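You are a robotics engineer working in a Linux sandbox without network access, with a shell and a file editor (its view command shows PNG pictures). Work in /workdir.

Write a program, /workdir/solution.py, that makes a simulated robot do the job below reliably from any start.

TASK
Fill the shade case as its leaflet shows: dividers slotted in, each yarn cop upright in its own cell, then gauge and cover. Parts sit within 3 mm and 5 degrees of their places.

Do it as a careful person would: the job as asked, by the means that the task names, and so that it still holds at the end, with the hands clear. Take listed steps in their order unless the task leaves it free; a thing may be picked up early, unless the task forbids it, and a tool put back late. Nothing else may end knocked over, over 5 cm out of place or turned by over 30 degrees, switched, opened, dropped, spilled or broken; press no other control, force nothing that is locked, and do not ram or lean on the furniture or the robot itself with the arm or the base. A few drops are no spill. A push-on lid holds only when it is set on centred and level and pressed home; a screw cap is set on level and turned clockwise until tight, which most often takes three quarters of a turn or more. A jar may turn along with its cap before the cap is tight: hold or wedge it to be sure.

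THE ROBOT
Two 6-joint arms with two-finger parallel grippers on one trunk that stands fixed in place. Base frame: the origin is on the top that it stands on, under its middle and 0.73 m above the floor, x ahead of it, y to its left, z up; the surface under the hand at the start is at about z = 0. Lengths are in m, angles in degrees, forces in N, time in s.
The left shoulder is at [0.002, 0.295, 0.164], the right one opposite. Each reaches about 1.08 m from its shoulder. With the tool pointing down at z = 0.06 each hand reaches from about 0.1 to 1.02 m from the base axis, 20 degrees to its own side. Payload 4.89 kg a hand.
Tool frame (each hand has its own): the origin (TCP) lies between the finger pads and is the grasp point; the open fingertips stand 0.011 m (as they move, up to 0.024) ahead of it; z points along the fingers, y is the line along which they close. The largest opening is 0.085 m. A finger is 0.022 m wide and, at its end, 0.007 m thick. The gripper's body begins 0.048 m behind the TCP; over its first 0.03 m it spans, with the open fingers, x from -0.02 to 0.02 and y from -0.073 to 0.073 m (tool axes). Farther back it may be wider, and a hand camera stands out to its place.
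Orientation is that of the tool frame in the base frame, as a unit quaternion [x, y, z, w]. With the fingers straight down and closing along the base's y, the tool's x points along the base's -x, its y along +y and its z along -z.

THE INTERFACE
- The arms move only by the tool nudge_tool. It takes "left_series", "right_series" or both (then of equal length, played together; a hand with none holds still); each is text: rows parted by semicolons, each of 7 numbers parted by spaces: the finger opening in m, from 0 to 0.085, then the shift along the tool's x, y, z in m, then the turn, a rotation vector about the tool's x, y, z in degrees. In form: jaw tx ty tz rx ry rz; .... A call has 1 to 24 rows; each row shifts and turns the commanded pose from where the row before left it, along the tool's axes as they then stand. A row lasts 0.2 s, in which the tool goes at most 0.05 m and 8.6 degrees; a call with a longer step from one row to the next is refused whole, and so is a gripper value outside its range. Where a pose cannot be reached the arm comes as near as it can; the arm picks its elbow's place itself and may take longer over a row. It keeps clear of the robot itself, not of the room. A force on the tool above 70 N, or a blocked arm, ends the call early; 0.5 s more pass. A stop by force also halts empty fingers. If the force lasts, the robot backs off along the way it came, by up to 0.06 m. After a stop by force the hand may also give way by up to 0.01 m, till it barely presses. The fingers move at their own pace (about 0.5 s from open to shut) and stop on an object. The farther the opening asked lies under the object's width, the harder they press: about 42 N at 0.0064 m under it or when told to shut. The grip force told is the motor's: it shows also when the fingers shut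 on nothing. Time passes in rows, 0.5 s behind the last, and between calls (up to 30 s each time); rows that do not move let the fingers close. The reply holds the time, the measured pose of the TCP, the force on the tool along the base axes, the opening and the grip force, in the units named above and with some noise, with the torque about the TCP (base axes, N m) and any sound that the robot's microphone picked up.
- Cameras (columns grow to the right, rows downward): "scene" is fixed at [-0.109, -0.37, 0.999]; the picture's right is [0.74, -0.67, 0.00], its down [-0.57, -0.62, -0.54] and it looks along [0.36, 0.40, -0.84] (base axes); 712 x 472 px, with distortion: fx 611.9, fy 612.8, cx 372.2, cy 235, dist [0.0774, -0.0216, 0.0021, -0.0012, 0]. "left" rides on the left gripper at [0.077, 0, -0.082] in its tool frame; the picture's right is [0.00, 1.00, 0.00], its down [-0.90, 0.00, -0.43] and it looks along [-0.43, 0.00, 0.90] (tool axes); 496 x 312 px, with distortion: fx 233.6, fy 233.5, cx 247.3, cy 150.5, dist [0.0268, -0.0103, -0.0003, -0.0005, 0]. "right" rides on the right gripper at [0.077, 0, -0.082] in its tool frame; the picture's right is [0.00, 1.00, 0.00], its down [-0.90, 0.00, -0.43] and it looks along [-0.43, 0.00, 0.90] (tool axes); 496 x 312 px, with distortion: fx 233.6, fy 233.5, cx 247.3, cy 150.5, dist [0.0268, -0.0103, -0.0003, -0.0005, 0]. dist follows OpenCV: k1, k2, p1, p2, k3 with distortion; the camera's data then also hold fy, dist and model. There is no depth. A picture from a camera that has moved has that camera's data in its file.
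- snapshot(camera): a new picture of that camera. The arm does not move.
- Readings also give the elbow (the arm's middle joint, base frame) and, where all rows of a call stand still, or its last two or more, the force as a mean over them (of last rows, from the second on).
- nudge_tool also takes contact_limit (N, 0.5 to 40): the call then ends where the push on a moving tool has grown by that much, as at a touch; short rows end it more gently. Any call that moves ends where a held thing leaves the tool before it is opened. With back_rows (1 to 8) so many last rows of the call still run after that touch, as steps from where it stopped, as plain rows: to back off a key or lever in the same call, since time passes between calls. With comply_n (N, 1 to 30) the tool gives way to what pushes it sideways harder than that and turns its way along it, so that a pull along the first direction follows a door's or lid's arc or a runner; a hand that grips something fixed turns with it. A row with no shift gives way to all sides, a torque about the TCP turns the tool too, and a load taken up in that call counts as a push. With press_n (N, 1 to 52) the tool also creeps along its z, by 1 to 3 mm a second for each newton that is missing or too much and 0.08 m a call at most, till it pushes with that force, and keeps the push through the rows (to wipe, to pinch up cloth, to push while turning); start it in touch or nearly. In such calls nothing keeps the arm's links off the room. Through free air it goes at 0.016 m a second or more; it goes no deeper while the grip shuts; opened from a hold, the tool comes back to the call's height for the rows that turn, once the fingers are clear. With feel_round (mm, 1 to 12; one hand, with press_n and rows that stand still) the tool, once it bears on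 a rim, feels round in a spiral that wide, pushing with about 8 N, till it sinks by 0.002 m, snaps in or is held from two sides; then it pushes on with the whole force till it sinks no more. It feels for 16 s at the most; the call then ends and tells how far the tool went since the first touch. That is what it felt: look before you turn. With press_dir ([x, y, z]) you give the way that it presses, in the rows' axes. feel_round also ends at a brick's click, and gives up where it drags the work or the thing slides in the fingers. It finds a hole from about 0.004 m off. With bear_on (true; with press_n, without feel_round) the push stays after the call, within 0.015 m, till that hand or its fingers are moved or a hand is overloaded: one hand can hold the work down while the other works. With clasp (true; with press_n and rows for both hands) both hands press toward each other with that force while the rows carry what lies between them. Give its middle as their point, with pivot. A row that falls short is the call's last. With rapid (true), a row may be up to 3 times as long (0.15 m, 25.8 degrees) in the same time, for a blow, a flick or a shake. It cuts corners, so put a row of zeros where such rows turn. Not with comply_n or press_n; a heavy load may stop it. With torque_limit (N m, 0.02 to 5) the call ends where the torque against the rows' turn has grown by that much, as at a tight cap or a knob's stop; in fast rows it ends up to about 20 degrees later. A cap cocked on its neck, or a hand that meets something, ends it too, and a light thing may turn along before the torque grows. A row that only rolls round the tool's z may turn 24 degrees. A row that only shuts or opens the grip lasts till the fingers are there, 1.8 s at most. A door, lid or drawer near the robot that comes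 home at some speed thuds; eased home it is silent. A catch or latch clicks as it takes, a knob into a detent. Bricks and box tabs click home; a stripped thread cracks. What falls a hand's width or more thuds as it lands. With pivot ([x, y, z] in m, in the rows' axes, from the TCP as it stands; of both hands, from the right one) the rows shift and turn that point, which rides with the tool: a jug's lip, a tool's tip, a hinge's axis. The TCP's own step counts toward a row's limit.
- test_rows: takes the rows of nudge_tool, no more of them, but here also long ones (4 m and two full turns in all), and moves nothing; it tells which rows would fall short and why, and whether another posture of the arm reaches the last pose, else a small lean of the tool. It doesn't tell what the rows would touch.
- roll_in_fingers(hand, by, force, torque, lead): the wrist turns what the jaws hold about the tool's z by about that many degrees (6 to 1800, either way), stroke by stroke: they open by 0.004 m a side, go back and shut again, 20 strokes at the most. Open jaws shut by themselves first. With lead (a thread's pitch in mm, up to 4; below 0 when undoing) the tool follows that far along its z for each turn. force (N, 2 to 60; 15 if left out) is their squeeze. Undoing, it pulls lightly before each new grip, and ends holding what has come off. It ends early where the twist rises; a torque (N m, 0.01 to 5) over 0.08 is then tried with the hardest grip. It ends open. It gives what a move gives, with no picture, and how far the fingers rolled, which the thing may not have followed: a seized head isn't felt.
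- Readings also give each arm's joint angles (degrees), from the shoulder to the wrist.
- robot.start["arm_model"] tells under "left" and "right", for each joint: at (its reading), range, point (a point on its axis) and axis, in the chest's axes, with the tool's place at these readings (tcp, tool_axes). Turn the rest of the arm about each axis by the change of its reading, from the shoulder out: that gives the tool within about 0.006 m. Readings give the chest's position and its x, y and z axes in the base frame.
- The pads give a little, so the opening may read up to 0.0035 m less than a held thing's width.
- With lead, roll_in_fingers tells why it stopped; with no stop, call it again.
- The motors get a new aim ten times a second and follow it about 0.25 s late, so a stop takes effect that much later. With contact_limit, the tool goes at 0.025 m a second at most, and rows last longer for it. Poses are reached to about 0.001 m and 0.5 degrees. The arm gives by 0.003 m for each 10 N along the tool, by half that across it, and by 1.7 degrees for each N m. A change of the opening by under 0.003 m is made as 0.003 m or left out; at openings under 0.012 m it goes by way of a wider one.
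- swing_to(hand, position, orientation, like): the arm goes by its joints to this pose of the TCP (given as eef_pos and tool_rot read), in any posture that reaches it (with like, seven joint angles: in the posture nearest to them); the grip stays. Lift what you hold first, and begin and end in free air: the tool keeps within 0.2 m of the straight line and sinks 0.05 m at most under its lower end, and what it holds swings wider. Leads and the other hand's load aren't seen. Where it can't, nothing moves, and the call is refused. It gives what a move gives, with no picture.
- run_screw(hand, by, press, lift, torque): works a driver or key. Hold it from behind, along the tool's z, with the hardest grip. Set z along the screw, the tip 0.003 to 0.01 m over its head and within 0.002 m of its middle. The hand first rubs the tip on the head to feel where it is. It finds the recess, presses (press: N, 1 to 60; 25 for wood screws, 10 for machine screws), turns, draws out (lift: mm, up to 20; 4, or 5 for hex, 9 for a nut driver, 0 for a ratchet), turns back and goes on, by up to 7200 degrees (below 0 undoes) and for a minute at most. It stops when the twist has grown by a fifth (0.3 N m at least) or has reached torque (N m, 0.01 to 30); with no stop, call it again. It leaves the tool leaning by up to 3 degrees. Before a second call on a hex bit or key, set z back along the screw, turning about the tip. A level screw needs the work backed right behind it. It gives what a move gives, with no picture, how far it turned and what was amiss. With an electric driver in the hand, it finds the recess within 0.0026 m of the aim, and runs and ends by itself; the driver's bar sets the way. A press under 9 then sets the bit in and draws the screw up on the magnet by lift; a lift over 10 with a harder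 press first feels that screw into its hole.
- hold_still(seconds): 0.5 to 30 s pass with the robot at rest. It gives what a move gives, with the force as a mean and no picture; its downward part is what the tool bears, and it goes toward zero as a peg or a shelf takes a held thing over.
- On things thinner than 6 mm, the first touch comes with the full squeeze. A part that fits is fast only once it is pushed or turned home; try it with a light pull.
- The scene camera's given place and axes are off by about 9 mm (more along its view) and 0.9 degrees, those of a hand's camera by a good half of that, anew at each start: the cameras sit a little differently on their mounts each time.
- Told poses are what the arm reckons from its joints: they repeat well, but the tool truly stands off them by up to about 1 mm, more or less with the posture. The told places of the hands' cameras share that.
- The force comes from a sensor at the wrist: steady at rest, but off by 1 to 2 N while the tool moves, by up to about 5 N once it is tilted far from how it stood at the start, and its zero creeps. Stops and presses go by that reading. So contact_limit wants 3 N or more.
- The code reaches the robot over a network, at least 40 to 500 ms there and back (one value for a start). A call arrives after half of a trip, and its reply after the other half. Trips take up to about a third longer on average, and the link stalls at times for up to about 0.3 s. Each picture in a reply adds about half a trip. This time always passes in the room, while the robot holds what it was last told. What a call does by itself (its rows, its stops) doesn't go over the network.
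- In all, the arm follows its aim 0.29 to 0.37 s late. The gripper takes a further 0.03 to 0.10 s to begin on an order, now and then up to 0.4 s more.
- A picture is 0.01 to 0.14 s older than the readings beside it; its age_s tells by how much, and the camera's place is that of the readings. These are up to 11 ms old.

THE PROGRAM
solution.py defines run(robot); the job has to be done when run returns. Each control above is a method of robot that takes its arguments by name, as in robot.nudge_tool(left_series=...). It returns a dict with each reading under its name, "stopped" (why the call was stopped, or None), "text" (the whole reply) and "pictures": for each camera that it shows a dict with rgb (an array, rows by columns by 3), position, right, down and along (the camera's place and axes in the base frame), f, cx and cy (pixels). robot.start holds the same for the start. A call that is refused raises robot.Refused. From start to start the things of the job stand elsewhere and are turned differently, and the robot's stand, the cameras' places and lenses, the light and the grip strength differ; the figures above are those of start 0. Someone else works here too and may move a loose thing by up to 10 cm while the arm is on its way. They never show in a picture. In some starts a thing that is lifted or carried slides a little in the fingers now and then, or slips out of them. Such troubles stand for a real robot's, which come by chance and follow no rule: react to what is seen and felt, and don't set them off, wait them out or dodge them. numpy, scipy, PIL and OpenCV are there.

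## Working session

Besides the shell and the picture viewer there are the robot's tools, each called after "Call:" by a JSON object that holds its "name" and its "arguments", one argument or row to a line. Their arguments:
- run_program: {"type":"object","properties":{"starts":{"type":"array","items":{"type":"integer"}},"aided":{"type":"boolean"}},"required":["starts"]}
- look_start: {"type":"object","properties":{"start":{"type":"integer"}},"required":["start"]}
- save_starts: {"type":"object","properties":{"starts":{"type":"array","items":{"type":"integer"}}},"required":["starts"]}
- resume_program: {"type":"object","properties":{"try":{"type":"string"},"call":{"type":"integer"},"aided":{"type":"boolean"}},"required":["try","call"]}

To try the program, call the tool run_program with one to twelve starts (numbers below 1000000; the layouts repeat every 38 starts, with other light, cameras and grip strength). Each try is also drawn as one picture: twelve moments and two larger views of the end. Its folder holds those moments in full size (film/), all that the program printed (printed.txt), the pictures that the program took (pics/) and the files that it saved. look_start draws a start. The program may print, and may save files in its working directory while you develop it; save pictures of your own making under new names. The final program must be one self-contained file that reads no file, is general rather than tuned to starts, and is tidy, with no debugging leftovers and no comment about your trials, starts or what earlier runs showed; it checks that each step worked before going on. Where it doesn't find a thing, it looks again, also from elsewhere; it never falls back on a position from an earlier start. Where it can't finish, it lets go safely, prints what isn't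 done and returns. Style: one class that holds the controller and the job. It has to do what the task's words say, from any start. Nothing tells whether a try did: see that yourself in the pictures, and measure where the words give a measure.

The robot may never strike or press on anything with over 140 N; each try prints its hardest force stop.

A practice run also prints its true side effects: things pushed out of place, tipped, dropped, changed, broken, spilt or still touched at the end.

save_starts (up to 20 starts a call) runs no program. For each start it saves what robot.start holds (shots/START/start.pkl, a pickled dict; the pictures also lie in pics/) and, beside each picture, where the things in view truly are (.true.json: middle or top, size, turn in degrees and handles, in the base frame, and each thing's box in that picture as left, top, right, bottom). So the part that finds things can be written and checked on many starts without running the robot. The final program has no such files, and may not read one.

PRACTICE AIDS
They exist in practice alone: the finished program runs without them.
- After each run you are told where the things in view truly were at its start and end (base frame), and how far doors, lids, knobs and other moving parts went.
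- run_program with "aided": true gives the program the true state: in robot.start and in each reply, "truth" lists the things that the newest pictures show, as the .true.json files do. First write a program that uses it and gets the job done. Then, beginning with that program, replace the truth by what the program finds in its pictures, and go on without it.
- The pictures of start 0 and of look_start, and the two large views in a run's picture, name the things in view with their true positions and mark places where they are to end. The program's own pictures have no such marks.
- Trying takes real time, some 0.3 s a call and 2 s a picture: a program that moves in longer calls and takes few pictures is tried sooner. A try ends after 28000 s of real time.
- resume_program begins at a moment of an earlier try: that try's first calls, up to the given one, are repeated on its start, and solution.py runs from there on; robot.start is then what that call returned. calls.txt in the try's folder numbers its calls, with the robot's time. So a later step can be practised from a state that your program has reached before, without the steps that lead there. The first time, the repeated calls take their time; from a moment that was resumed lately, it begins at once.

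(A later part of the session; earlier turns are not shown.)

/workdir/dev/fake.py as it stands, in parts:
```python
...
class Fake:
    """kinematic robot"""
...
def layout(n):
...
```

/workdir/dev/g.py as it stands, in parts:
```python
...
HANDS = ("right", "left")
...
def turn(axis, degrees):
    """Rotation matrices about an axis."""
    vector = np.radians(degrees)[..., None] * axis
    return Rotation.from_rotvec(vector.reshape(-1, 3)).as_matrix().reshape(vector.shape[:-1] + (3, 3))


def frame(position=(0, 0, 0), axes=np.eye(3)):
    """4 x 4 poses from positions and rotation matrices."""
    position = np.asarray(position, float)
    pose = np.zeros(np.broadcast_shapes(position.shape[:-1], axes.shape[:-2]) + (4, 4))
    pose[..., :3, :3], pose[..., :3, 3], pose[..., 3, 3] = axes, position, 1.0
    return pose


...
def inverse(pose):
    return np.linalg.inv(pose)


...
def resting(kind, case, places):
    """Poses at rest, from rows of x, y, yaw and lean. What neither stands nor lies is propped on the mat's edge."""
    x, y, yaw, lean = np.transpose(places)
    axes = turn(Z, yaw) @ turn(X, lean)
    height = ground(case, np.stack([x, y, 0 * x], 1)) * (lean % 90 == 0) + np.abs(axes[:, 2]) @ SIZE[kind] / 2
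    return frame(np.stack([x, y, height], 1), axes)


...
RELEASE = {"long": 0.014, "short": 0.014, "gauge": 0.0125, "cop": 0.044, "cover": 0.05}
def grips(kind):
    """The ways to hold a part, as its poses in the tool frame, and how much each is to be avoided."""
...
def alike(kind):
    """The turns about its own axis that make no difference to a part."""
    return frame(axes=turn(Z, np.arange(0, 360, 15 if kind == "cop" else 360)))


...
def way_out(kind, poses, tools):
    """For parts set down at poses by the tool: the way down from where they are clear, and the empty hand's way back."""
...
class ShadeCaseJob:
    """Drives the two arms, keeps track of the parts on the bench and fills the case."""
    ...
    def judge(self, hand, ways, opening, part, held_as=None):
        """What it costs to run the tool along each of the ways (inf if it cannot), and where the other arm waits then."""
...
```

```bash
cd /workdir; grep -v '^      \.' runs/015_start0/log.txt | cut -c1-200 | head -70; grep '^      \.' runs/015_start0/log.txt | head -60
```

```text
[25 53s] case [355.   89.9   0. ] 0.09 [array([ 2.1, -2.7, -3.8]), array([ 0.2, -2.3, -4.4])]
[49 97s] identify v12-22 cpu8 missing: ['gauge']
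[72 161s] identify v23-30 cpu0 missing: [] gauge [329.2 391.9  32. ] z1.00
[72 161s] PLAN back long divider [274.  371.1  24. ] right home lean0 cost0.5 cpu0.1
   confirm v31 back long divider True sh0.88/68 moved [ 1.  -0.2 -0.1] err[-0.   0.9 -2.1] tilt0/0
   pick True w4.0 38.0
   grip v32 True sh0.88/32 [ 0.4 -0.   0. ] 0.0 err[ 0.   0.8 -2.1] tilt0/0
   slot True calls 31 [ 0.3 -0.  -2.8]
   verify v33 back long divider True sh0.85/68 [ 0.8 -0.4 -1.4] err[ 0.8  0.5 -0.5] tilt0/0
[121 243s] PLAN front long divider [224.7 371.5  24. ] right home lean0 cost0.3 cpu0.1
   confirm v34 front long divider True sh0.94/68 moved [ 0.4 -1.4  0. ] err[ 0.2  0.1 -2. ] tilt0/0
   pick True w4.0 37.6
   grip v35 True sh1.00/31 [-0.1 -0.  -0. ] -0.0 err[ 0.2  0.  -2.5] tilt0/0
   slot True calls 30 [ 0.2 -0.3 -2.7]
   verify v36 front long divider True sh0.94/68 [ 0.8 -1.  -1.5] err[ 0.8 -0.1 -0.7] tilt0/0
[168 318s] PLAN left short divider [ 419.8 -150.    24. ] right home lean0 cost0.1 cpu0.1
   confirm v37 left short divider True sh1.00/56 moved [ 0.3 -0.3  0.1] err[ 0.1 -0.3 -1.9] tilt0/0
   pick True w4.0 38.2
   grip v38 True sh0.90/29 [ 1.6 -0.3 -0. ] 0.0 err[-1.4 -0.3 -2.3] tilt0/0
   slot False calls 38 [ 2.   2.5 27.5]
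   grip v39 True sh0.96/27 [-0.1  0.2  0. ] -0.0 err[-1.  -0.3 -2.2] tilt1/0
   slot True calls 32 [-1.9  0.1 -2.6]
   verify v40 left short divider True sh0.93/56 [-2.   0.1 -1.4] err[-1.   0.  -0.6] tilt0/0
[258 461s] PLAN middle short divider [ 419.8 -110.    24. ] right home lean0 cost0.2 cpu0.1
   confirm v41 middle short divider True sh1.00/56 moved [ 0.3 -0.1  0.1] err[ 0.  -0.1 -1.9] tilt0/0
   pick True w4.0 37.5
   grip v42 True sh0.97/29 [ 1.  -0.2  0. ] 0.0 err[-0.8 -0.6 -2.6] tilt0/0
   slot True calls 32 [-1.4  0.  -2.7]
   verify v43 middle short divider True sh0.93/56 [-1.8 -0.2 -1.4] err[-0.8 -0.3 -0.6] tilt0/0
[307 538s] PLAN right short divider [419.6 -69.9  24. ] right home lean0 cost0.3 cpu0.1
   confirm v44 right short divider True sh1.00/56 moved [ 0.5 -0.4  0.1] err[ 0.  -0.3 -1.9] tilt0/0
   pick True w4.0 37.9
   grip v45 True sh0.93/29 [ 1.3 -0.1  0. ] 0.0 err[-0.1 -0.5 -2.1] tilt0/0
   slot True calls 33 [-1.6 -0.6 -2.6]
   verify v46 right short divider True sh0.93/56 [-1.8 -0.5 -1.3] err[-0.7  0.4 -0.4] tilt0/0
[357 617s] PLAN red cop [ 401.7 -403.5   18. ] right lay lean115 cost13.5 cpu0.4
   confirm v47 red cop True sh0.84/56 moved [-0.2 -1.5 -0. ] err[-0.5  0.  -0. ] tilt90/90
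   pick True w35.7 40.4
   grip v48 True sh0.73/41 [-1.4 -0.3  1. ] -1.2 err[ 0.6 -0.6 -1.3] tilt90/89
   down True [-0.2  0.4 -1.2]
[376 653s] PLAN red cop [ 315.4 -239.8   27. ] left stand lean70 cost11.8 cpu0.8
   travel failed left [377 656s]
   pick False w85.3 0.0
[377 656s] PLAN red cop [ 315.4 -239.8   27. ] left stand lean70 cost11.5 cpu0.8
   travel failed left [377 656s]
   pick False w85.3 0.0
[377 656s] PLAN red cop [ 315.4 -239.8   27. ] left stand lean70 cost11.5 cpu0.8
   travel failed left [377 656s]
   pick False w85.3 0.0
[377 656s] PLAN red cop [ 315.4 -239.8   27. ] left stand lean70 cost11.5 cpu0.8
   travel failed left [377 656s]
   pick False w85.3 0.0
[377 656s] PLAN red cop [ 315.4 -239.8   27. ] left stand lean70 cost11.8 cpu0.7
   travel failed left [377 656s]
   pick False w85.3 0.0
[377 656s] PLAN red cop [ 315.4 -239.8   27. ] left stand lean70 cost11.5 cpu0.8
   travel failed left [377 656s]
   pick False w85.3 0.0
[377 656s] PLAN red cop [ 315.4 -239.8   27. ] left stand lean70 cost11.8 cpu0.8
   travel failed left [377 656s]
   pick False w85.3 0.0
[377 656s] PLAN red cop [ 315.4 -239.8   27. ] left stand lean70 cost11.5 cpu0.8
   travel failed left [377 656s]
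   pick False w85.3 0.0
[377 656s] PLAN red cop [ 315.4 -239.8   27. ] left stand lean70 cost11.5 cpu0.7
   travel failed left [377 656s]
   pick False w85.3 0.0
[377 656s] PLAN red cop [ 315.4 -239.8   27. ] left stand lean70 cost11.8 cpu0.8
   travel failed left [377 656s]
   pick False w85.3 0.0
      . [-1.  0.  0.  1.  9.] is [-1.1  0.3  0.2  1.3  8.7] load [0.2 0.2 0.1 0.3 0.2]
      . [-1.   0.   0.  -0.2  7.8] is [-1.1  0.4  0.3  0.   7.4] load [0.3 0.3 0.1 0.5 0.3]
      . [-1.   0.   0.  -1.4  6.6] is [-1.2  0.3  0.2 -0.7  6.7] load [0.2 0.5 0.2 0.4 0.2]
      . [-1.   0.   0.  -2.6  5.4] is [-1.1  0.2  0.1 -3.1  4.3] load [0.1 0.3 0.2 0.5 0.3]
      . [-1.   0.   0.  -3.8  4.2] is [-0.9  0.3  0.2 -4.1  3.3] load [0.2 0.4 0.1 0.4 0.4]
      . [-1.  0.  0. -5.  3.] is [-1.1  0.2  0.1 -5.2  2.2] load [ 0.5  0.2  0.  -0.2  0.5]
      . [-0.3  0.   0.  -5.   3. ] is [-1.1  0.2  0.1 -5.2  2.2] load [ 0.6  0.3 -0.1 -0.3  0.6]
      . [ 0.4  0.   0.  -5.   3. ] is [-0.2 -0.1  0.4 -5.4  2.6] load [-1.4 -0.   0.1  0.3  0.6]
      . [ 1.1  0.   0.  -5.   3. ] is [-0.2  0.1  0.  -5.4  2.6] load [-1.3  0.   0.1  0.3  0.5]
      . [ 1.8  0.   0.  -5.   3. ] is [ 0.   0.1  0.  -5.3  3.3] load [-3.7  0.1  0.   0.1  0.8]
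      . [ 1.4  0.   0.  -5.   1. ] is [ 0.  -0.1  0.4 -5.5  2.2] load [-4.7 -0.2  0.   0.1  0.9]
      . [ 0.8  0.   0.  -5.  -0.2] is [ 0.2  0.1  0.6 -5.4 -0.3] load [-1.9  0.1  0.   0.5  0.4]
      . [ 0.6  0.   0.  -5.  -1.4] is [ 0.2  0.3  0.5 -4.8 -1.6] load [-0.6  0.   0.1 -0.4  0.6]
      . [ 0.6  0.   0.  -5.  -2.6] is [ 0.   0.4  0.6 -5.5 -2.9] load [ 0.1 -0.1 -0.1 -0.1  0.6]
      . [ 0.6  0.   0.  -5.  -3.8] is [ 0.1  0.1  0.6 -4.8 -4.2] load [ 0.1 -0.2 -0.1 -1.   1. ]
      . [ 0.6  0.   0.  -5.  -5. ] is [ 0.4  0.   0.5 -6.  -5.7] load [ 0.1  0.1 -0.1 -0.4  0.5]
      . [ 0.6  0.   0.  -8.  -8. ] is [-0.   0.   0.5 -9.  -8.7] load [ 0.6  0.2  0.1 -0.4  0.7]
      . [  0.6   0.    0.  -11.  -11. ] is [  0.   -0.2   0.3 -12.1 -11.8] load [ 0.8  0.4 -0.  -0.4  0.8]
      . [  0.6   0.    0.  -14.  -14. ] is [  0.   -0.1   0.4 -15.3 -15. ] load [ 0.7  0.2 -0.  -0.3  0.6]
      . [  0.6   0.    0.  -17.  -17. ] is [  0.3   0.    0.5 -18.2 -17.9] load [ 0.4 -0.1 -0.   0.2  0.5]
      . [  0.6   0.    0.  -20.  -20. ] is [ -0.1  -0.2   0.3 -21.7 -21.4] load [ 0.1  0.1 -0.   0.3  0. ]
      . [  0.6   0.    0.  -23.  -23. ] is [ -0.    0.    0.5 -24.7 -24.4] load [0.1 0.5 0.1 0.1 0.3]
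      . [  0.6   0.    0.  -26.  -26. ] is [ -0.2   0.1   0.6 -26.7 -26.4] load [ 0.3  0.5  0.2 -0.2  0.3]
      . [  0.6   0.    0.  -29.  -29. ] is [  0.   -0.1   0.4 -30.7 -30.4] load [ 0.3 -0.  -0.1 -0.1  0.4]
      . [  0.6   0.    0.  -32.  -32. ] is [  0.1  -0.1   0.4 -33.7 -33.4] load [ 0.7  0.1  0.1 -0.1  0.5]
      . [  0.6   0.    0.  -35.  -35. ] is [  0.    0.1   0.6 -33.9 -33.9] load [ 2.3 -0.9 -0.6  4.7  3.1]
      . [-1.  0.  0.  1.  9.] is [-0.8 -0.3  0.2  1.   8.7] load [-0.4  0.3  0.1  0.6 -0.2]
      . [-1.   0.   0.  -0.2  7.8] is [-0.8  0.   0.5 -0.   7.7] load [-0.6  0.1  0.   0.8 -0.4]
      . [-1.   0.   0.  -1.4  6.6] is [-0.8 -0.3  0.2 -1.2  6.5] load [-0.7 -0.1 -0.   1.  -0.6]
      . [-1.   0.   0.  -2.6  5.4] is [-0.8 -0.2  0.3 -2.1  5.6] load [-0.6  0.1 -0.   0.4 -0.4]
      . [-1.   0.   0.  -3.8  4.2] is [-0.7 -0.2  0.3 -4.1  3.6] load [-0.3  0.1  0.   0.4 -0.1]
      . [-1.  0.  0. -5.  3.] is [-0.8 -0.1  0.4 -5.3  2.4] load [-0.4  0.2  0.   0.3 -0.2]
      . [-0.3  0.   0.  -5.   3. ] is [-0.8 -0.1  0.4 -5.3  2.4] load [-0.4  0.2  0.   0.4 -0.3]
      . [ 0.4  0.   0.  -5.   3. ] is [ 0.1 -0.2  0.3 -5.3  2.4] load [-1.4  0.2  0.1  0.8 -0.5]
      . [ 1.1  0.   0.  -5.   3. ] is [ 0.1 -0.2  0.3 -5.3  2.4] load [-1.   0.2  0.1  0.8 -0.6]
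      . [ 1.8  0.   0.  -5.   3. ] is [ 0.1 -0.3  0.2 -5.4  3.4] load [-4.4  0.5  0.1  1.  -0.4]
      . [ 1.4  0.   0.  -5.   1. ] is [ 0.1 -0.1  0.3 -5.5  1.4] load [-2.   0.2  0.1  0.7 -0.3]
      . [ 1.2  0.   0.  -5.  -0.2] is [ 0.2 -0.4  0.1 -5.5  0.3] load [-1.5  0.3  0.2 -0.1 -0.1]
      . [ 1.1  0.   0.  -5.  -1.4] is [ 0.1 -0.2  0.3 -6.1 -1.2] load [-0.9 -0.1  0.   0.5  0.1]
      . [ 1.   0.   0.  -5.  -2.6] is [ 0.2 -0.2 -0.4 -5.5 -3.2] load [-1.3  0.1  0.1  0.9 -0.4]
      . [ 1.   0.   0.  -5.  -3.8] is [ 0.2 -0.1 -0.3 -5.5 -3.2] load [-0.7  0.1  0.1  0.9 -0.4]
      . [ 1.  0.  0. -5. -5.] is [ 0.3  0.1  0.  -5.7 -5.3] load [-1.6  0.3  0.1  0.5 -0.5]
      . [ 1.  0.  0. -8. -8.] is [ 0.4 -0.3 -0.5 -8.9 -8.8] load [-0.4  0.3  0.1  0.6  0.2]
      . [  1.   0.   0. -11. -11.] is [  0.4  -0.   -0.1 -11.2 -11.1] load [-0.6  0.2  0.1  0.8 -0.3]
      . [  1.   0.   0. -14. -14.] is [  0.5  -0.   -0.1 -14.4 -14.3] load [-0.7  0.4  0.2  0.6 -0.4]
      . [  0.9   0.    0.  -17.  -17. ] is [  0.4   0.1  -0.  -17.5 -17.4] load [-0.8  0.8  0.3  0.5 -0.6]
      . [  0.9   0.    0.  -20.  -20. ] is [  0.4   0.2   0.1 -20.9 -20.8] load [-0.2  0.7  0.3  0.2 -0.2]
      . [  0.9   0.1   0.  -23.  -23. ] is [  0.2   0.1  -0.  -24.1 -24. ] load [-0.5  0.3 -0.   0.6 -0.4]
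      . [  0.9   0.1   0.  -26.  -26. ] is [  0.2   0.2   0.1 -27.2 -27.1] load [-0.5  0.1  0.1  0.2 -0.2]
      . [  0.9   0.1   0.  -29.  -29. ] is [  0.1  -0.   -0.1 -30.2 -30.1] load [-0.3 -0.3 -0.3  0.5  0.1]
      . [  0.9   0.1   0.  -32.  -32. ] is [  0.4   0.4   0.2 -33.2 -33.1] load [-2.3 -1.2 -0.6  1.5 -0.3]
      . [  0.7  -0.1   0.  -35.  -35. ] is [  0.3   0.3   0.1 -33.8 -33.7] load [ 0.1 -1.1 -0.7  6.3  2.3]
      . [-1.  0.  0.  1.  9.] is [-0.8 -0.2 -0.6  1.5  8.8] load [-0.5  0.1 -0.2  0.7 -0.7]
      . [-1.   0.   0.  -0.2  7.8] is [-0.7  0.1 -0.3 -0.8  6.5] load [-0.9  0.  -0.1  1.1 -1.3]
      . [-1.   0.   0.  -1.4  6.6] is [-0.9  0.2 -0.2 -1.8  5.5] load [-1.   0.  -0.2  1.1 -1.3]
      . [-1.1  0.   0.  -2.6  5.4] is [-1.   0.1 -0.3 -2.6  4.7] load [-0.6 -0.  -0.3  0.9 -0.6]
      . [-1.1  0.   0.  -3.8  4.2] is [-1.8  0.9  0.5 -3.5  3.8] load [-1.2  0.1 -0.2  2.  -1.3]
      . [-1.1  1.5  0.  -3.8  4.2] is [-1.9  1.6 -0.1 -4.   4.2] load [-1.   0.  -0.2  1.4 -1.1]
      . [-1.1  1.5  0.  -3.8  4.2] is [-2.   1.6 -0.1 -4.   4.2] load [-1.   0.1 -0.2  1.6 -1.2]
      . [-1.2  1.5  0.  -5.   3. ] is [-1.9  1.3 -0.4 -5.3  2.9] load [-1.   0.2 -0.   1.7 -1.3]
```

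```bash
cd /workdir && grep '^      \.' runs/015_start0/log.txt | sed -n 61,84p; grep -v '^      \.' runs/015_start5/log.txt | grep -v "confirm\|pick True" | cut -c1-160 | sed -n 1,50p
```

```text
      . [-1.2 -1.5  0.  -5.   3. ] is [-1.5 -1.4 -0.3 -5.   2.6] load [-1.2 -0.1 -0.2  1.7 -1.5]
      . [-1.2 -1.5  0.  -5.   3. ] is [-1.5 -1.4 -0.3 -5.   2.6] load [-1.2 -0.1 -0.2  1.7 -1.5]
      . [-0.5 -1.5  0.  -5.   3. ] is [-1.5 -1.4 -0.3 -5.   2.6] load [-1.2 -0.2 -0.2  1.6 -1.4]
      . [ 0.2 -1.5  0.  -5.   3. ] is [-0.8 -1.2 -0.1 -5.2  2.7] load [-3.5  0.  -0.1  2.4 -1.4]
      . [-0.2 -1.5  0.  -5.   1. ] is [-0.7 -1.5 -0.4 -5.4  0.7] load [-2.8  0.  -0.1  1.9 -1.9]
      . [-0.6 -1.5  0.  -5.  -0.2] is [-0.6 -1.6 -0.5 -5.2 -0. ] load [-2.1  0.1 -0.2  1.7 -2.1]
      . [-0.8 -1.5  0.  -5.  -1.4] is [-1.7 -1.2 -0.1 -5.7 -1.4] load [-0.6  0.1  0.   1.4 -0.6]
      . [-0.8 -1.5  0.  -5.  -2.6] is [-1.7 -1.4 -0.3 -5.5 -1.8] load [-0.6 -0.1 -0.2  0.9  0.3]
      . [-0.8 -1.5  0.  -5.  -3.8] is [-1.7 -1.4 -0.4 -4.3 -1.8] load [ 0.1  0.1 -0.2  0.8  3.1]
      . [-0.8 -1.5  1.5 -5.  -3.8] is [-1.8 -2.1 -0.1 -4.1 -2. ] load [ 0.5  0.1 -0.7  0.8  4.4]
      . [-0.8 -1.5  1.5 -5.  -3.8] is [-1.9 -1.5  0.1 -4.3 -1.8] load [-0.2  0.2 -1.1  0.9  4. ]
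      . [-0.8 -1.5 -1.5 -5.  -3.8] is [-1.8 -1.6 -0.5 -4.7 -2. ] load [-0.5  0.2  1.3  0.2  3.5]
      . [-0.8 -1.5 -1.3 -5.  -3.8] is [-1.8 -1.7 -0.6 -4.7 -2. ] load [-0.4  0.1  0.9  0.4  3.3]
      . [-0.8 -1.5  2.5 -5.  -3.8] is [-1.8 -1.8  1.1 -4.6 -2.1] load [-0.3 -0.2 -1.5  0.8  2.7]
      . [-0.8 -1.5  2.3 -5.  -3.8] is [-1.7 -1.7  1.4 -4.4 -2.3] load [-0.5 -0.1 -1.2  1.3  2.2]
      . [-0.8 -1.5 -2.5 -5.  -3.8] is [-2.1 -0.9 -1.7 -5.1 -2.4] load [-0.8 -0.   1.5  1.1  3.8]
      . [-0.8 -1.5 -2.3 -5.  -3.8] is [-2.  -0.9 -1.9 -5.1 -2.4] load [-0.8 -0.2  1.1  1.1  3.7]
      . [-0.8 -1.5  3.5 -5.  -3.8] is [-2.1 -1.3  2.4 -4.6 -2.1] load [ 0.  -0.3 -1.6  0.6  3. ]
      . [-0.8 -1.5  3.2 -5.  -3.8] is [-2.2 -1.2  2.9 -4.7 -2.2] load [ 0.  -0.2 -1.1  0.7  3. ]
      . [-0.8 -1.5 -3.5 -5.  -3.8] is [-1.9 -0.5 -2.1 -4.8 -2.3] load [-0.7  0.   2.1  1.3  2.6]
      . [-0.8 -1.5 -3.1 -5.  -3.8] is [-1.9 -0.4 -2.4 -4.8 -2.3] load [-0.7  0.   1.9  1.5  2.4]
      . [-0.8 -1.5  5.  -5.  -3.8] is [-1.5 -1.6  3.6 -4.9 -2.4] load [-2.4  0.  -0.7  2.2  0.1]
      . [-1.1 -1.5  5.  -5.  -3.8] is [-2.1 -0.9  4.3 -4.6 -2.1] load [-0.5 -0.1 -1.   2.1  1. ]
      . [-1.1 -1.5  4.9 -5.  -5. ] is [-2.2 -0.9  4.4 -4.4 -2.3] load [-0.4  0.  -0.3  2.2  3.1]
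[25 51s] case [306.5 -10.1  -0.4] -0.14 [array([-0.1, -4.6,  6.6]), array([ 1.1,  3.3, 12.4])]
[49 93s] identify v12-22 cpu8 missing: ['gauge']
[69 150s] identify v23-29 cpu1 missing: [] gauge [281.6 289.5  32. ] z1.00
[69 150s] PLAN back long divider [226.4 270.3  24. ] right home lean0 cost0.5 cpu0.2
   grip v31 True sh1.00/29 [ 0.6  0.  -0.1] -0.0 err[-0.2 -0.4 -2.5] tilt0/0
   slot True calls 31 [ 0.4 -0.4 -2. ]
   verify v32 back long divider True sh0.82/68 [ 0.6 -0.3 -1.2] err[ 0.1 -0.5 -0.8] tilt0/0
[117 233s] PLAN front long divider [176.7 270.   24. ] right home lean0 cost0.6 cpu0.2
   grip v34 True sh0.94/32 [ 0.7 -0.3 -0.2] -0.0 err[-0.1 -0.3 -1.8] tilt0/0
   slot True calls 31 [ 0.6 -0.9 -2.2]
   verify v35 front long divider False sh0.93/68 [ 1.3 -0.8 -1.9] err[ 0.8  0.2 -1.6] tilt0/0
[165 313s] PLAN front long divider [282.8 -10.8  30.4] right home lean0 cost1.9 cpu0.4
   grip v37 True sh1.00/33 [ 0.4  0.1 -0.1] -0.0 err[-0.2  0.2 -1.3] tilt0/0
   slot True calls 34 [-0.5  1.9 -2.1]
   verify v38 front long divider True sh1.00/68 [ 0.7  1.2 -1.5] err[ 0.2  0.2 -1.1] tilt0/0
[215 395s] PLAN left short divider [ 372.  -210.2   24. ] right home lean0 cost0.1 cpu0.1
   grip v40 True sh0.96/26 [0.6 0.1 0. ] 0.0 err[-0.1  0.2 -1.9] tilt0/0
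   slot True calls 35 [-0.4 -0.4 -2.1]
   verify v41 left short divider True sh0.93/56 [-0.1  0.9 -1.5] err[-0.5  0.9 -1.2] tilt0/0
[266 479s] PLAN middle short divider [ 370.9 -170.3   24. ] right home lean0 cost0.2 cpu0.1
   grip v43 True sh0.96/26 [0.6 0.1 0. ] 0.0 err[-0.2  0.3 -2.2] tilt0/0
   slot True calls 31 [-1.  -0.2 -2.2]
   verify v44 middle short divider True sh0.93/56 [-0.5  0.9 -1.5] err[ 0.   0.9 -1.2] tilt0/0
[314 557s] PLAN right short divider [ 371.  -250.1   24. ] right home lean0 cost0.2 cpu0.1
   grip v46 True sh1.00/24 [0.7 0.1 0. ] 0.0 err[-0.5  0.1 -2.2] tilt0/0
   slot True calls 32 [-1.   0.  -2.3]
   verify v47 right short divider True sh0.91/56 [-1.1  1.  -1.2] err[-0.7 -0.1 -0.9] tilt0/0
[363 636s] PLAN red cop [ 421.1 -493.8   18. ] right lay lean95 cost12.0 cpu0.5
   grip v49 True sh0.78/32 [-1.7 -0.2  0.7] -2.2 err[ 0.7  0.5 -0.8] tilt90/88
   down True [ 0.1  0.2 -0.1]
[382 672s] PLAN red cop [ 475.7 -400.3   27. ] right lay lean80 cost11.3 cpu0.7
   grip v51 True sh0.67/45 [-1.  -0.3  0.9] -2.1 err[ 0.6  0.  -0.3] tilt90/88
   down True [ 0.1 -0.1 -0. ]
[399 702s] PLAN red cop [ 475.7 -400.5   27. ] right lay lean80 cost11.3 cpu0.5
   grip v53 True sh0.77/47 [-1.6  0.   0.9] -2.5 err[-0.  -0.4 -0.2] tilt90/88
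   down True [-0.6  0.2  0.2]
[418 734s] PLAN red cop [ 475.  -400.3   27. ] right lay lean80 cost11.3 cpu0.6
   grip v55 True sh0.75/52 [-2.1 -0.1  0.7] -2.4 err[ 0.4 -1.   0.1] tilt90/88
   down True [0.4 0.4 0.1]
[434 763s] PLAN red cop [ 476.  -400.2   27. ] right lay lean80 cost11.3 cpu0.7
   grip v57 True sh0.73/45 [-1.3 -0.2  0.8] -2.4 err[-0.2 -0.4 -0.1] tilt90/87
   down True [-0.3 -0.1  0.1]
[453 795s] PLAN red cop [ 475.3 -400.6   27. ] right lay lean80 cost11.3 cpu0.6
   grip v59 True sh0.72/46 [-1.7 -0.1  0.8] -2.3 err[-0.5  0.1 -0.4] tilt90/88
   down True [-0.7 -0.4  0. ]
[472 828s] PLAN red cop [ 474.9 -400.9   27. ] right lay lean80 cost11.3 cpu0.6
   grip v61 True sh0.71/48 [-1.3 -0.3  0.9] -2.2 err[ 0.1 -0.1 -0.3] tilt90/88
   down True [0.3 0.7 0.2]
[488 856s] PLAN red cop [ 475.8 -399.9   27. ] right lay lean80 cost11.3 cpu0.6
   grip v63 True sh0.51/39 [-1.3 -0.3  0.8] -1.6 err[ 0.7 -1.4 -0.2] tilt90/89
```

```bash
cd /workdir/dev && cat > t_st.py <<'EOF'
from fake import *
C,T=layout(0); r=Fake(); j=ShadeCaseJob(r); j.case=frame(C); p=j.parts[5]
held,dis=grips('cop'); leans=[round(np.degrees(np.arctan2(g[0,2],-g[2,2]))) for g in held]
xs=np.arange(.2,.56,.07); ys=np.arange(-.33,.5,.1); yaws=np.arange(0,360,30)
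for h in HANDS:
  for L in (70,55,-55,-40):
    g=held[leans.index(L)]; print(h,L)
    for x in xs:
        row=[]
        for y in ys:
            P=resting('cop',j.case,[(x,y,a,0) for a in yaws])
            c,_=j.judge(h,way_out('cop',P,P@inverse(g)),RELEASE['cop'],p)
            d=(P@inverse(g))[:,:3,2]; k=c.argmin()
            row.append(f'{(c<2).sum():2d}/{min(c[k],9):.1f}')
        print(f' x{x:.2f}',' '.join(row))
EOF
python t_st.py
```

```text
right 70
 x0.20  3/0.1  4/0.1  4/0.1  3/0.1  3/0.4  0/9.0  1/0.2  0/9.0  0/9.0
 x0.27  3/0.1  5/0.1  4/0.1  0/9.0  0/9.0  0/9.0  1/0.2  0/9.0  0/9.0
 x0.34  3/0.1  5/0.1  2/0.1  0/9.0  0/9.0  0/2.1  0/9.0  1/1.3  0/9.0
 x0.41  3/0.1  3/0.1  2/0.1  0/9.0  0/9.0  0/9.0  0/9.0  0/9.0  0/9.0
 x0.48  1/0.1  1/0.1  1/0.1  1/0.1  0/9.0  0/9.0  0/9.0  0/9.0  0/9.0
 x0.55  1/0.1  0/9.0  0/9.0  1/0.1  1/0.5  0/9.0  0/9.0  0/9.0  0/9.0
right 55
 x0.20  2/0.0  5/0.1  6/0.1  8/0.1  9/0.1  7/0.1  4/0.1  4/0.4  2/0.5
 x0.27  3/0.1  5/0.1  8/0.1  0/9.0  2/0.6  1/0.6  5/0.1  3/0.1  3/0.2
 x0.34  4/0.1  6/0.1  8/0.1  1/1.1 11/0.1  2/0.2  6/0.1  4/0.2  2/0.2
 x0.41  4/0.1  6/0.1  7/0.1  1/1.0  5/0.2  0/9.0  6/0.1  4/0.2  3/0.2
 x0.48  5/0.1  4/0.1  7/0.1  8/0.1  7/0.1  7/0.1  5/0.2  4/0.3  2/0.3
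 x0.55  3/0.1  3/0.1  5/0.1  6/0.1  4/0.2  4/0.3  4/0.3  2/0.5  1/0.6
right -55
 x0.20  2/0.3  2/0.3  4/0.3  5/0.2  8/0.2  4/0.2  2/0.2  4/0.5  2/0.4
 x0.27  3/0.2  3/0.2  5/0.2  0/9.0  1/0.5  0/9.0  4/0.3  3/0.2  4/0.2
 x0.34  4/0.2  4/0.1  3/0.1  1/1.0  6/0.2  1/1.0  3/0.2  4/0.2  3/0.2
 x0.41  4/0.1  4/0.2  4/0.1  1/1.0  1/1.9  0/9.0  5/0.1  4/0.1  4/0.2
 x0.48  5/0.1  5/0.2  6/0.2  7/0.1  6/0.2  5/0.2  4/0.1  5/0.2  3/0.2
 x0.55  4/0.1  4/0.2  4/0.2  4/0.2  3/0.2  4/0.2  4/0.2  3/0.2  2/0.2
right -40
 x0.20  1/0.3  2/0.3  5/0.2  6/0.2  9/0.1  9/0.1  7/0.1  4/0.4  2/0.4
 x0.27  2/0.3  3/0.2  6/0.2  1/1.4  5/0.5  3/0.5  7/0.1  5/0.1  4/0.4
 x0.34  3/0.2  4/0.2  9/0.1  1/1.4 10/0.1  7/0.1  9/0.1  6/0.1  4/0.4
 x0.41  4/0.1  6/0.1 11/0.1  1/1.4  8/0.1  5/1.9  8/0.1  6/0.1  4/0.2
 x0.48  5/0.1  8/0.1 10/0.1  9/0.1  9/0.1  7/0.2  6/0.1  5/0.1  4/0.2
 x0.55  5/0.1  5/0.1  8/0.1  7/0.1  7/0.1  6/0.1  5/0.1  4/0.1  3/0.2
left 70
 x0.20  0/9.0  2/0.1  3/0.1  2/0.4  2/0.1  1/0.1  3/0.1  4/0.1  4/0.1
 x0.27  0/9.0  2/0.1  3/0.1  1/0.9  1/1.9  0/9.0  4/0.1  4/0.1  5/0.1
 x0.34  1/0.2  1/1.3  2/0.5  1/0.9  2/1.4  4/0.1  4/0.1  6/0.1  7/0.1
 x0.41  0/9.0  0/9.0  1/0.5  1/0.9  0/9.0  0/9.0  4/0.1  6/0.1  6/0.1
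 x0.48  0/9.0  0/9.0  1/0.5  2/0.2  0/9.0  2/0.1  3/0.1  4/0.1  3/0.1
 x0.55  0/9.0  0/9.0  1/0.5  1/0.4  0/9.0  0/9.0  0/9.0  2/0.1  3/0.1
left 55
 x0.20  4/0.2  5/0.1  7/0.1  6/0.1  7/0.1  6/0.0  5/0.1  4/0.0  4/0.1
 x0.27  3/0.1  4/0.1  7/0.1  1/1.3  1/0.4  1/0.4  7/0.1  6/0.1  5/0.1
 x0.34  3/0.1  4/0.1  8/0.1  1/1.3 10/0.1  5/0.1  8/0.1  7/0.1  8/0.1
 x0.41  5/0.2  5/0.1  8/0.1  1/1.3  4/0.3  0/9.0  8/0.1  9/0.1  8/0.1
 x0.48  5/0.2  6/0.2  6/0.1  8/0.1  8/0.1  8/0.1  8/0.1  8/0.1  7/0.1
 x0.55  3/0.3  5/0.2  4/0.3  5/0.1  6/0.1  7/0.1  6/0.2  7/0.1  6/0.1
left -55
 x0.20  4/0.1  5/0.1  6/0.2  2/0.6  4/0.3  3/0.2  2/0.2  3/0.2  3/0.2
 x0.27  4/0.1  5/0.1  5/0.2  1/1.5  1/0.6  0/9.0  3/0.2  2/0.3  3/0.2
 x0.34  4/0.1  5/0.1  5/0.2  1/1.4  5/0.2  3/0.5  4/0.3  4/0.3  6/0.2
 x0.41  6/0.1  6/0.1  6/0.2  1/1.4  1/1.9  0/9.0  5/0.2  6/0.2  6/0.2
 x0.48  6/0.1  6/0.2  6/0.2  6/0.2  7/0.2  6/0.2  6/0.2  7/0.2  6/0.2
 x0.55  4/0.2  5/0.2  6/0.2  4/0.1  3/0.2  3/0.2  5/0.1  6/0.2  7/0.1
left -40
 x0.20  4/0.4  5/0.1  7/0.1  8/0.1  6/0.2  6/0.2  3/0.2  4/0.2  3/0.2
 x0.27  5/0.2  9/0.1 10/0.1  3/1.5  4/0.6  3/0.6  6/0.2  4/0.2  4/0.2
 x0.34  6/0.1 10/0.1 11/0.1  1/1.8 10/0.1  6/0.2  7/0.2  5/0.2  6/0.1
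 x0.41  7/0.1  9/0.1 10/0.1  1/1.5  7/0.2  5/1.9  8/0.1  7/0.1  8/0.1
 x0.48  7/0.1  8/0.1  8/0.1  9/0.1  9/0.1  9/0.1  9/0.1  7/0.1  9/0.1
 x0.55  6/0.1  5/0.1  6/0.1  7/0.1  7/0.1  7/0.1  7/0.1  8/0.1  8/0.1
```

```bash
cd /workdir/dev && cat > t_st2.py <<'EOF'
from fake import *
for n in (0,5):
  C,T=layout(n); r=Fake(); j=ShadeCaseJob(r); j.case=frame(C)
  def grip(ahead, lean, point): return frame(ahead * Z, turn(Y, lean) @ turn(X, 180)) @ frame(-np.array(point))
  for h in HANDS:
   for ah,pt in ((.014,.0095),(.016,.013)):
    for L in (70,55,40,-55,-40):
        g=grip(ah,L,(0,0,pt)); row=[]
        for p in j.parts: p.pose=None
        for p in j.parts[:17]:
            if p.kind=='cop':
                P=j.case@p.home@alike('cop')
                c,_=j.judge(h,way_out('cop',P,P@inverse(g)),RELEASE['cop'],p); row.append(f'{(c<9).sum():2d}/{min(c.min(),9):.1f}')
            p.pose=j.case@p.home; p.done=True
        print(n,h[0],pt,f'{L:3d}',' '.join(row))
EOF
python t_st2.py | awk '$1==0 || $3==0.013'
```

```text
0 r 0.0095  70  0/9.0  0/9.0  0/9.0  0/9.0  0/9.0  0/9.0  0/9.0  0/9.0  0/9.0  0/9.0  0/9.0  0/9.0
0 r 0.0095  55  2/1.9  2/1.9  2/1.9  2/1.9  3/2.2  0/9.0  2/1.9  3/1.9  1/1.9  1/1.9  2/1.9  1/1.9
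0 r 0.0095  40 22/1.6 14/1.6 13/1.6 13/1.9 11/1.6  4/1.6  4/1.6  5/1.7 10/1.9  4/1.7  4/1.7  5/1.9
0 r 0.0095 -55  2/1.8  4/1.8  4/1.8  1/1.8  3/2.1  2/2.0  3/2.0  2/2.0  0/9.0  0/9.0  1/2.0  0/9.0
0 r 0.0095 -40 22/1.8 13/1.7 13/1.7 12/1.8  9/1.9  3/1.8  3/1.9  4/1.8 10/1.9  2/1.8  3/1.8  4/2.1
0 r 0.013  70  0/9.0  0/9.0  0/9.0  0/9.0  0/9.0  0/9.0  0/9.0  0/9.0  0/9.0  0/9.0  0/9.0  0/9.0
0 r 0.013  55  7/0.9  5/0.8  7/0.8  9/0.9  7/0.9  1/1.6  3/0.8  5/0.8  6/0.9  2/0.9  3/0.8  3/1.0
0 r 0.013  40 22/0.4 14/0.5 14/0.5 13/0.6 11/0.4  4/0.5  4/0.5  5/0.7 10/0.6  4/0.7  4/0.7  5/0.7
0 r 0.013 -55 14/0.8 10/0.7  9/0.7  8/0.8  7/1.0  2/0.8  3/0.8  4/0.8  4/1.2  0/9.0  2/0.8  2/1.1
0 r 0.013 -40 21/0.6 13/0.6 13/0.6 12/0.6  9/0.7  3/1.0  3/1.0  4/1.0 10/0.7  2/1.0  3/1.0  4/1.0
0 l 0.0095  70  0/9.0  0/9.0  0/9.0  0/9.0  0/9.0  0/9.0  0/9.0  0/9.0  0/9.0  0/9.0  0/9.0  0/9.0
0 l 0.0095  55  1/2.0  0/9.0  0/9.0  1/1.9  0/9.0  1/1.9  2/1.9  3/1.9  1/1.9  3/1.9  3/1.8  1/1.9
0 l 0.0095  40 18/1.6 12/1.6 10/1.6 11/1.9  5/1.6  4/1.6  4/1.6  5/1.8  4/1.9  4/1.7  4/1.7  5/1.9
0 l 0.0095 -55  3/1.6  5/1.6  5/1.6  2/1.8  2/1.6  4/1.6  4/1.6  3/1.8  1/1.8  3/1.8  3/1.8  1/1.8
0 l 0.0095 -40 21/1.6 14/1.6 14/1.6 14/1.8  6/1.6  4/1.6  4/1.6  5/1.7  5/1.8  4/1.7  4/1.7  5/1.8
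0 l 0.013  70  0/9.0  0/9.0  0/9.0  0/9.0  0/9.0  0/9.0  0/9.0  0/9.0  0/9.0  0/9.0  0/9.0  0/9.0
0 l 0.013  55  8/1.0  3/1.1  5/1.0  6/0.9  2/1.0  2/1.5  3/0.8  5/0.8  4/0.9  4/0.7  4/0.7  5/0.9
0 l 0.013  40 18/0.4 12/0.4 11/0.4 11/0.7  5/0.4  4/0.4  4/0.5  5/0.7  4/0.6  4/0.7  4/0.7  5/0.7
0 l 0.013 -55 17/0.6 11/0.6 10/0.6 10/0.8  4/0.6  4/0.6  4/0.6  5/0.7  4/0.8  4/0.7  4/0.7  5/0.8
0 l 0.013 -40 21/0.4 14/0.4 14/0.4 14/0.6  6/0.4  4/0.4  4/0.4  5/0.7  5/0.7  4/0.7  4/0.7  5/0.6
5 r 0.013  70  0/9.0  0/9.0  0/9.0  0/9.0  0/9.0  0/9.0  0/9.0  0/9.0  0/9.0  0/9.0  0/9.0  0/9.0
5 r 0.013  55 10/0.9  5/0.8  5/0.8  5/1.0  6/1.1  2/1.5  2/1.5  1/1.5  7/1.0  2/0.8  2/0.8  1/1.5
5 r 0.013  40 21/0.5 14/0.5 14/0.5 11/0.7 11/0.5  4/0.5  4/0.5  1/1.8 10/0.6  4/0.7  2/0.9  1/1.8
5 r 0.013 -55 19/0.8 10/0.6  6/0.6  6/0.8  7/0.8  2/0.8  2/0.8  1/1.6  5/1.0  1/0.8  2/0.8  1/1.6
5 r 0.013 -40 23/0.6 13/0.6 13/0.6 11/0.6 10/0.6  3/1.0  3/1.0  1/1.9  9/0.7  3/1.0  2/1.0  1/1.9
5 l 0.013  70  0/9.0  0/9.0  0/9.0  0/9.0  0/9.0  0/9.0  0/9.0  0/9.0  0/9.0  0/9.0  0/9.0  0/9.0
5 l 0.013  55  7/1.0  2/1.8  4/1.3  6/0.9  4/0.9  2/1.4  3/0.8  5/1.1  4/0.9  2/1.0  3/0.8  4/1.4
5 l 0.013  40 21/0.5 12/0.5 11/0.5 10/0.9  8/0.5  4/0.5  4/0.5  5/0.7  6/0.6  4/0.7  4/0.7  5/0.7
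5 l 0.013 -55 17/0.6 11/0.6 10/0.6 10/0.8  6/0.6  4/0.6  4/0.7  5/1.0  4/0.8  2/0.8  3/0.7  4/1.2
5 l 0.013 -40 23/0.4 14/0.4 14/0.4 14/0.7  7/0.4  4/0.4  4/0.4  5/0.6  7/0.6  4/0.6  4/0.6  5/0.7
```

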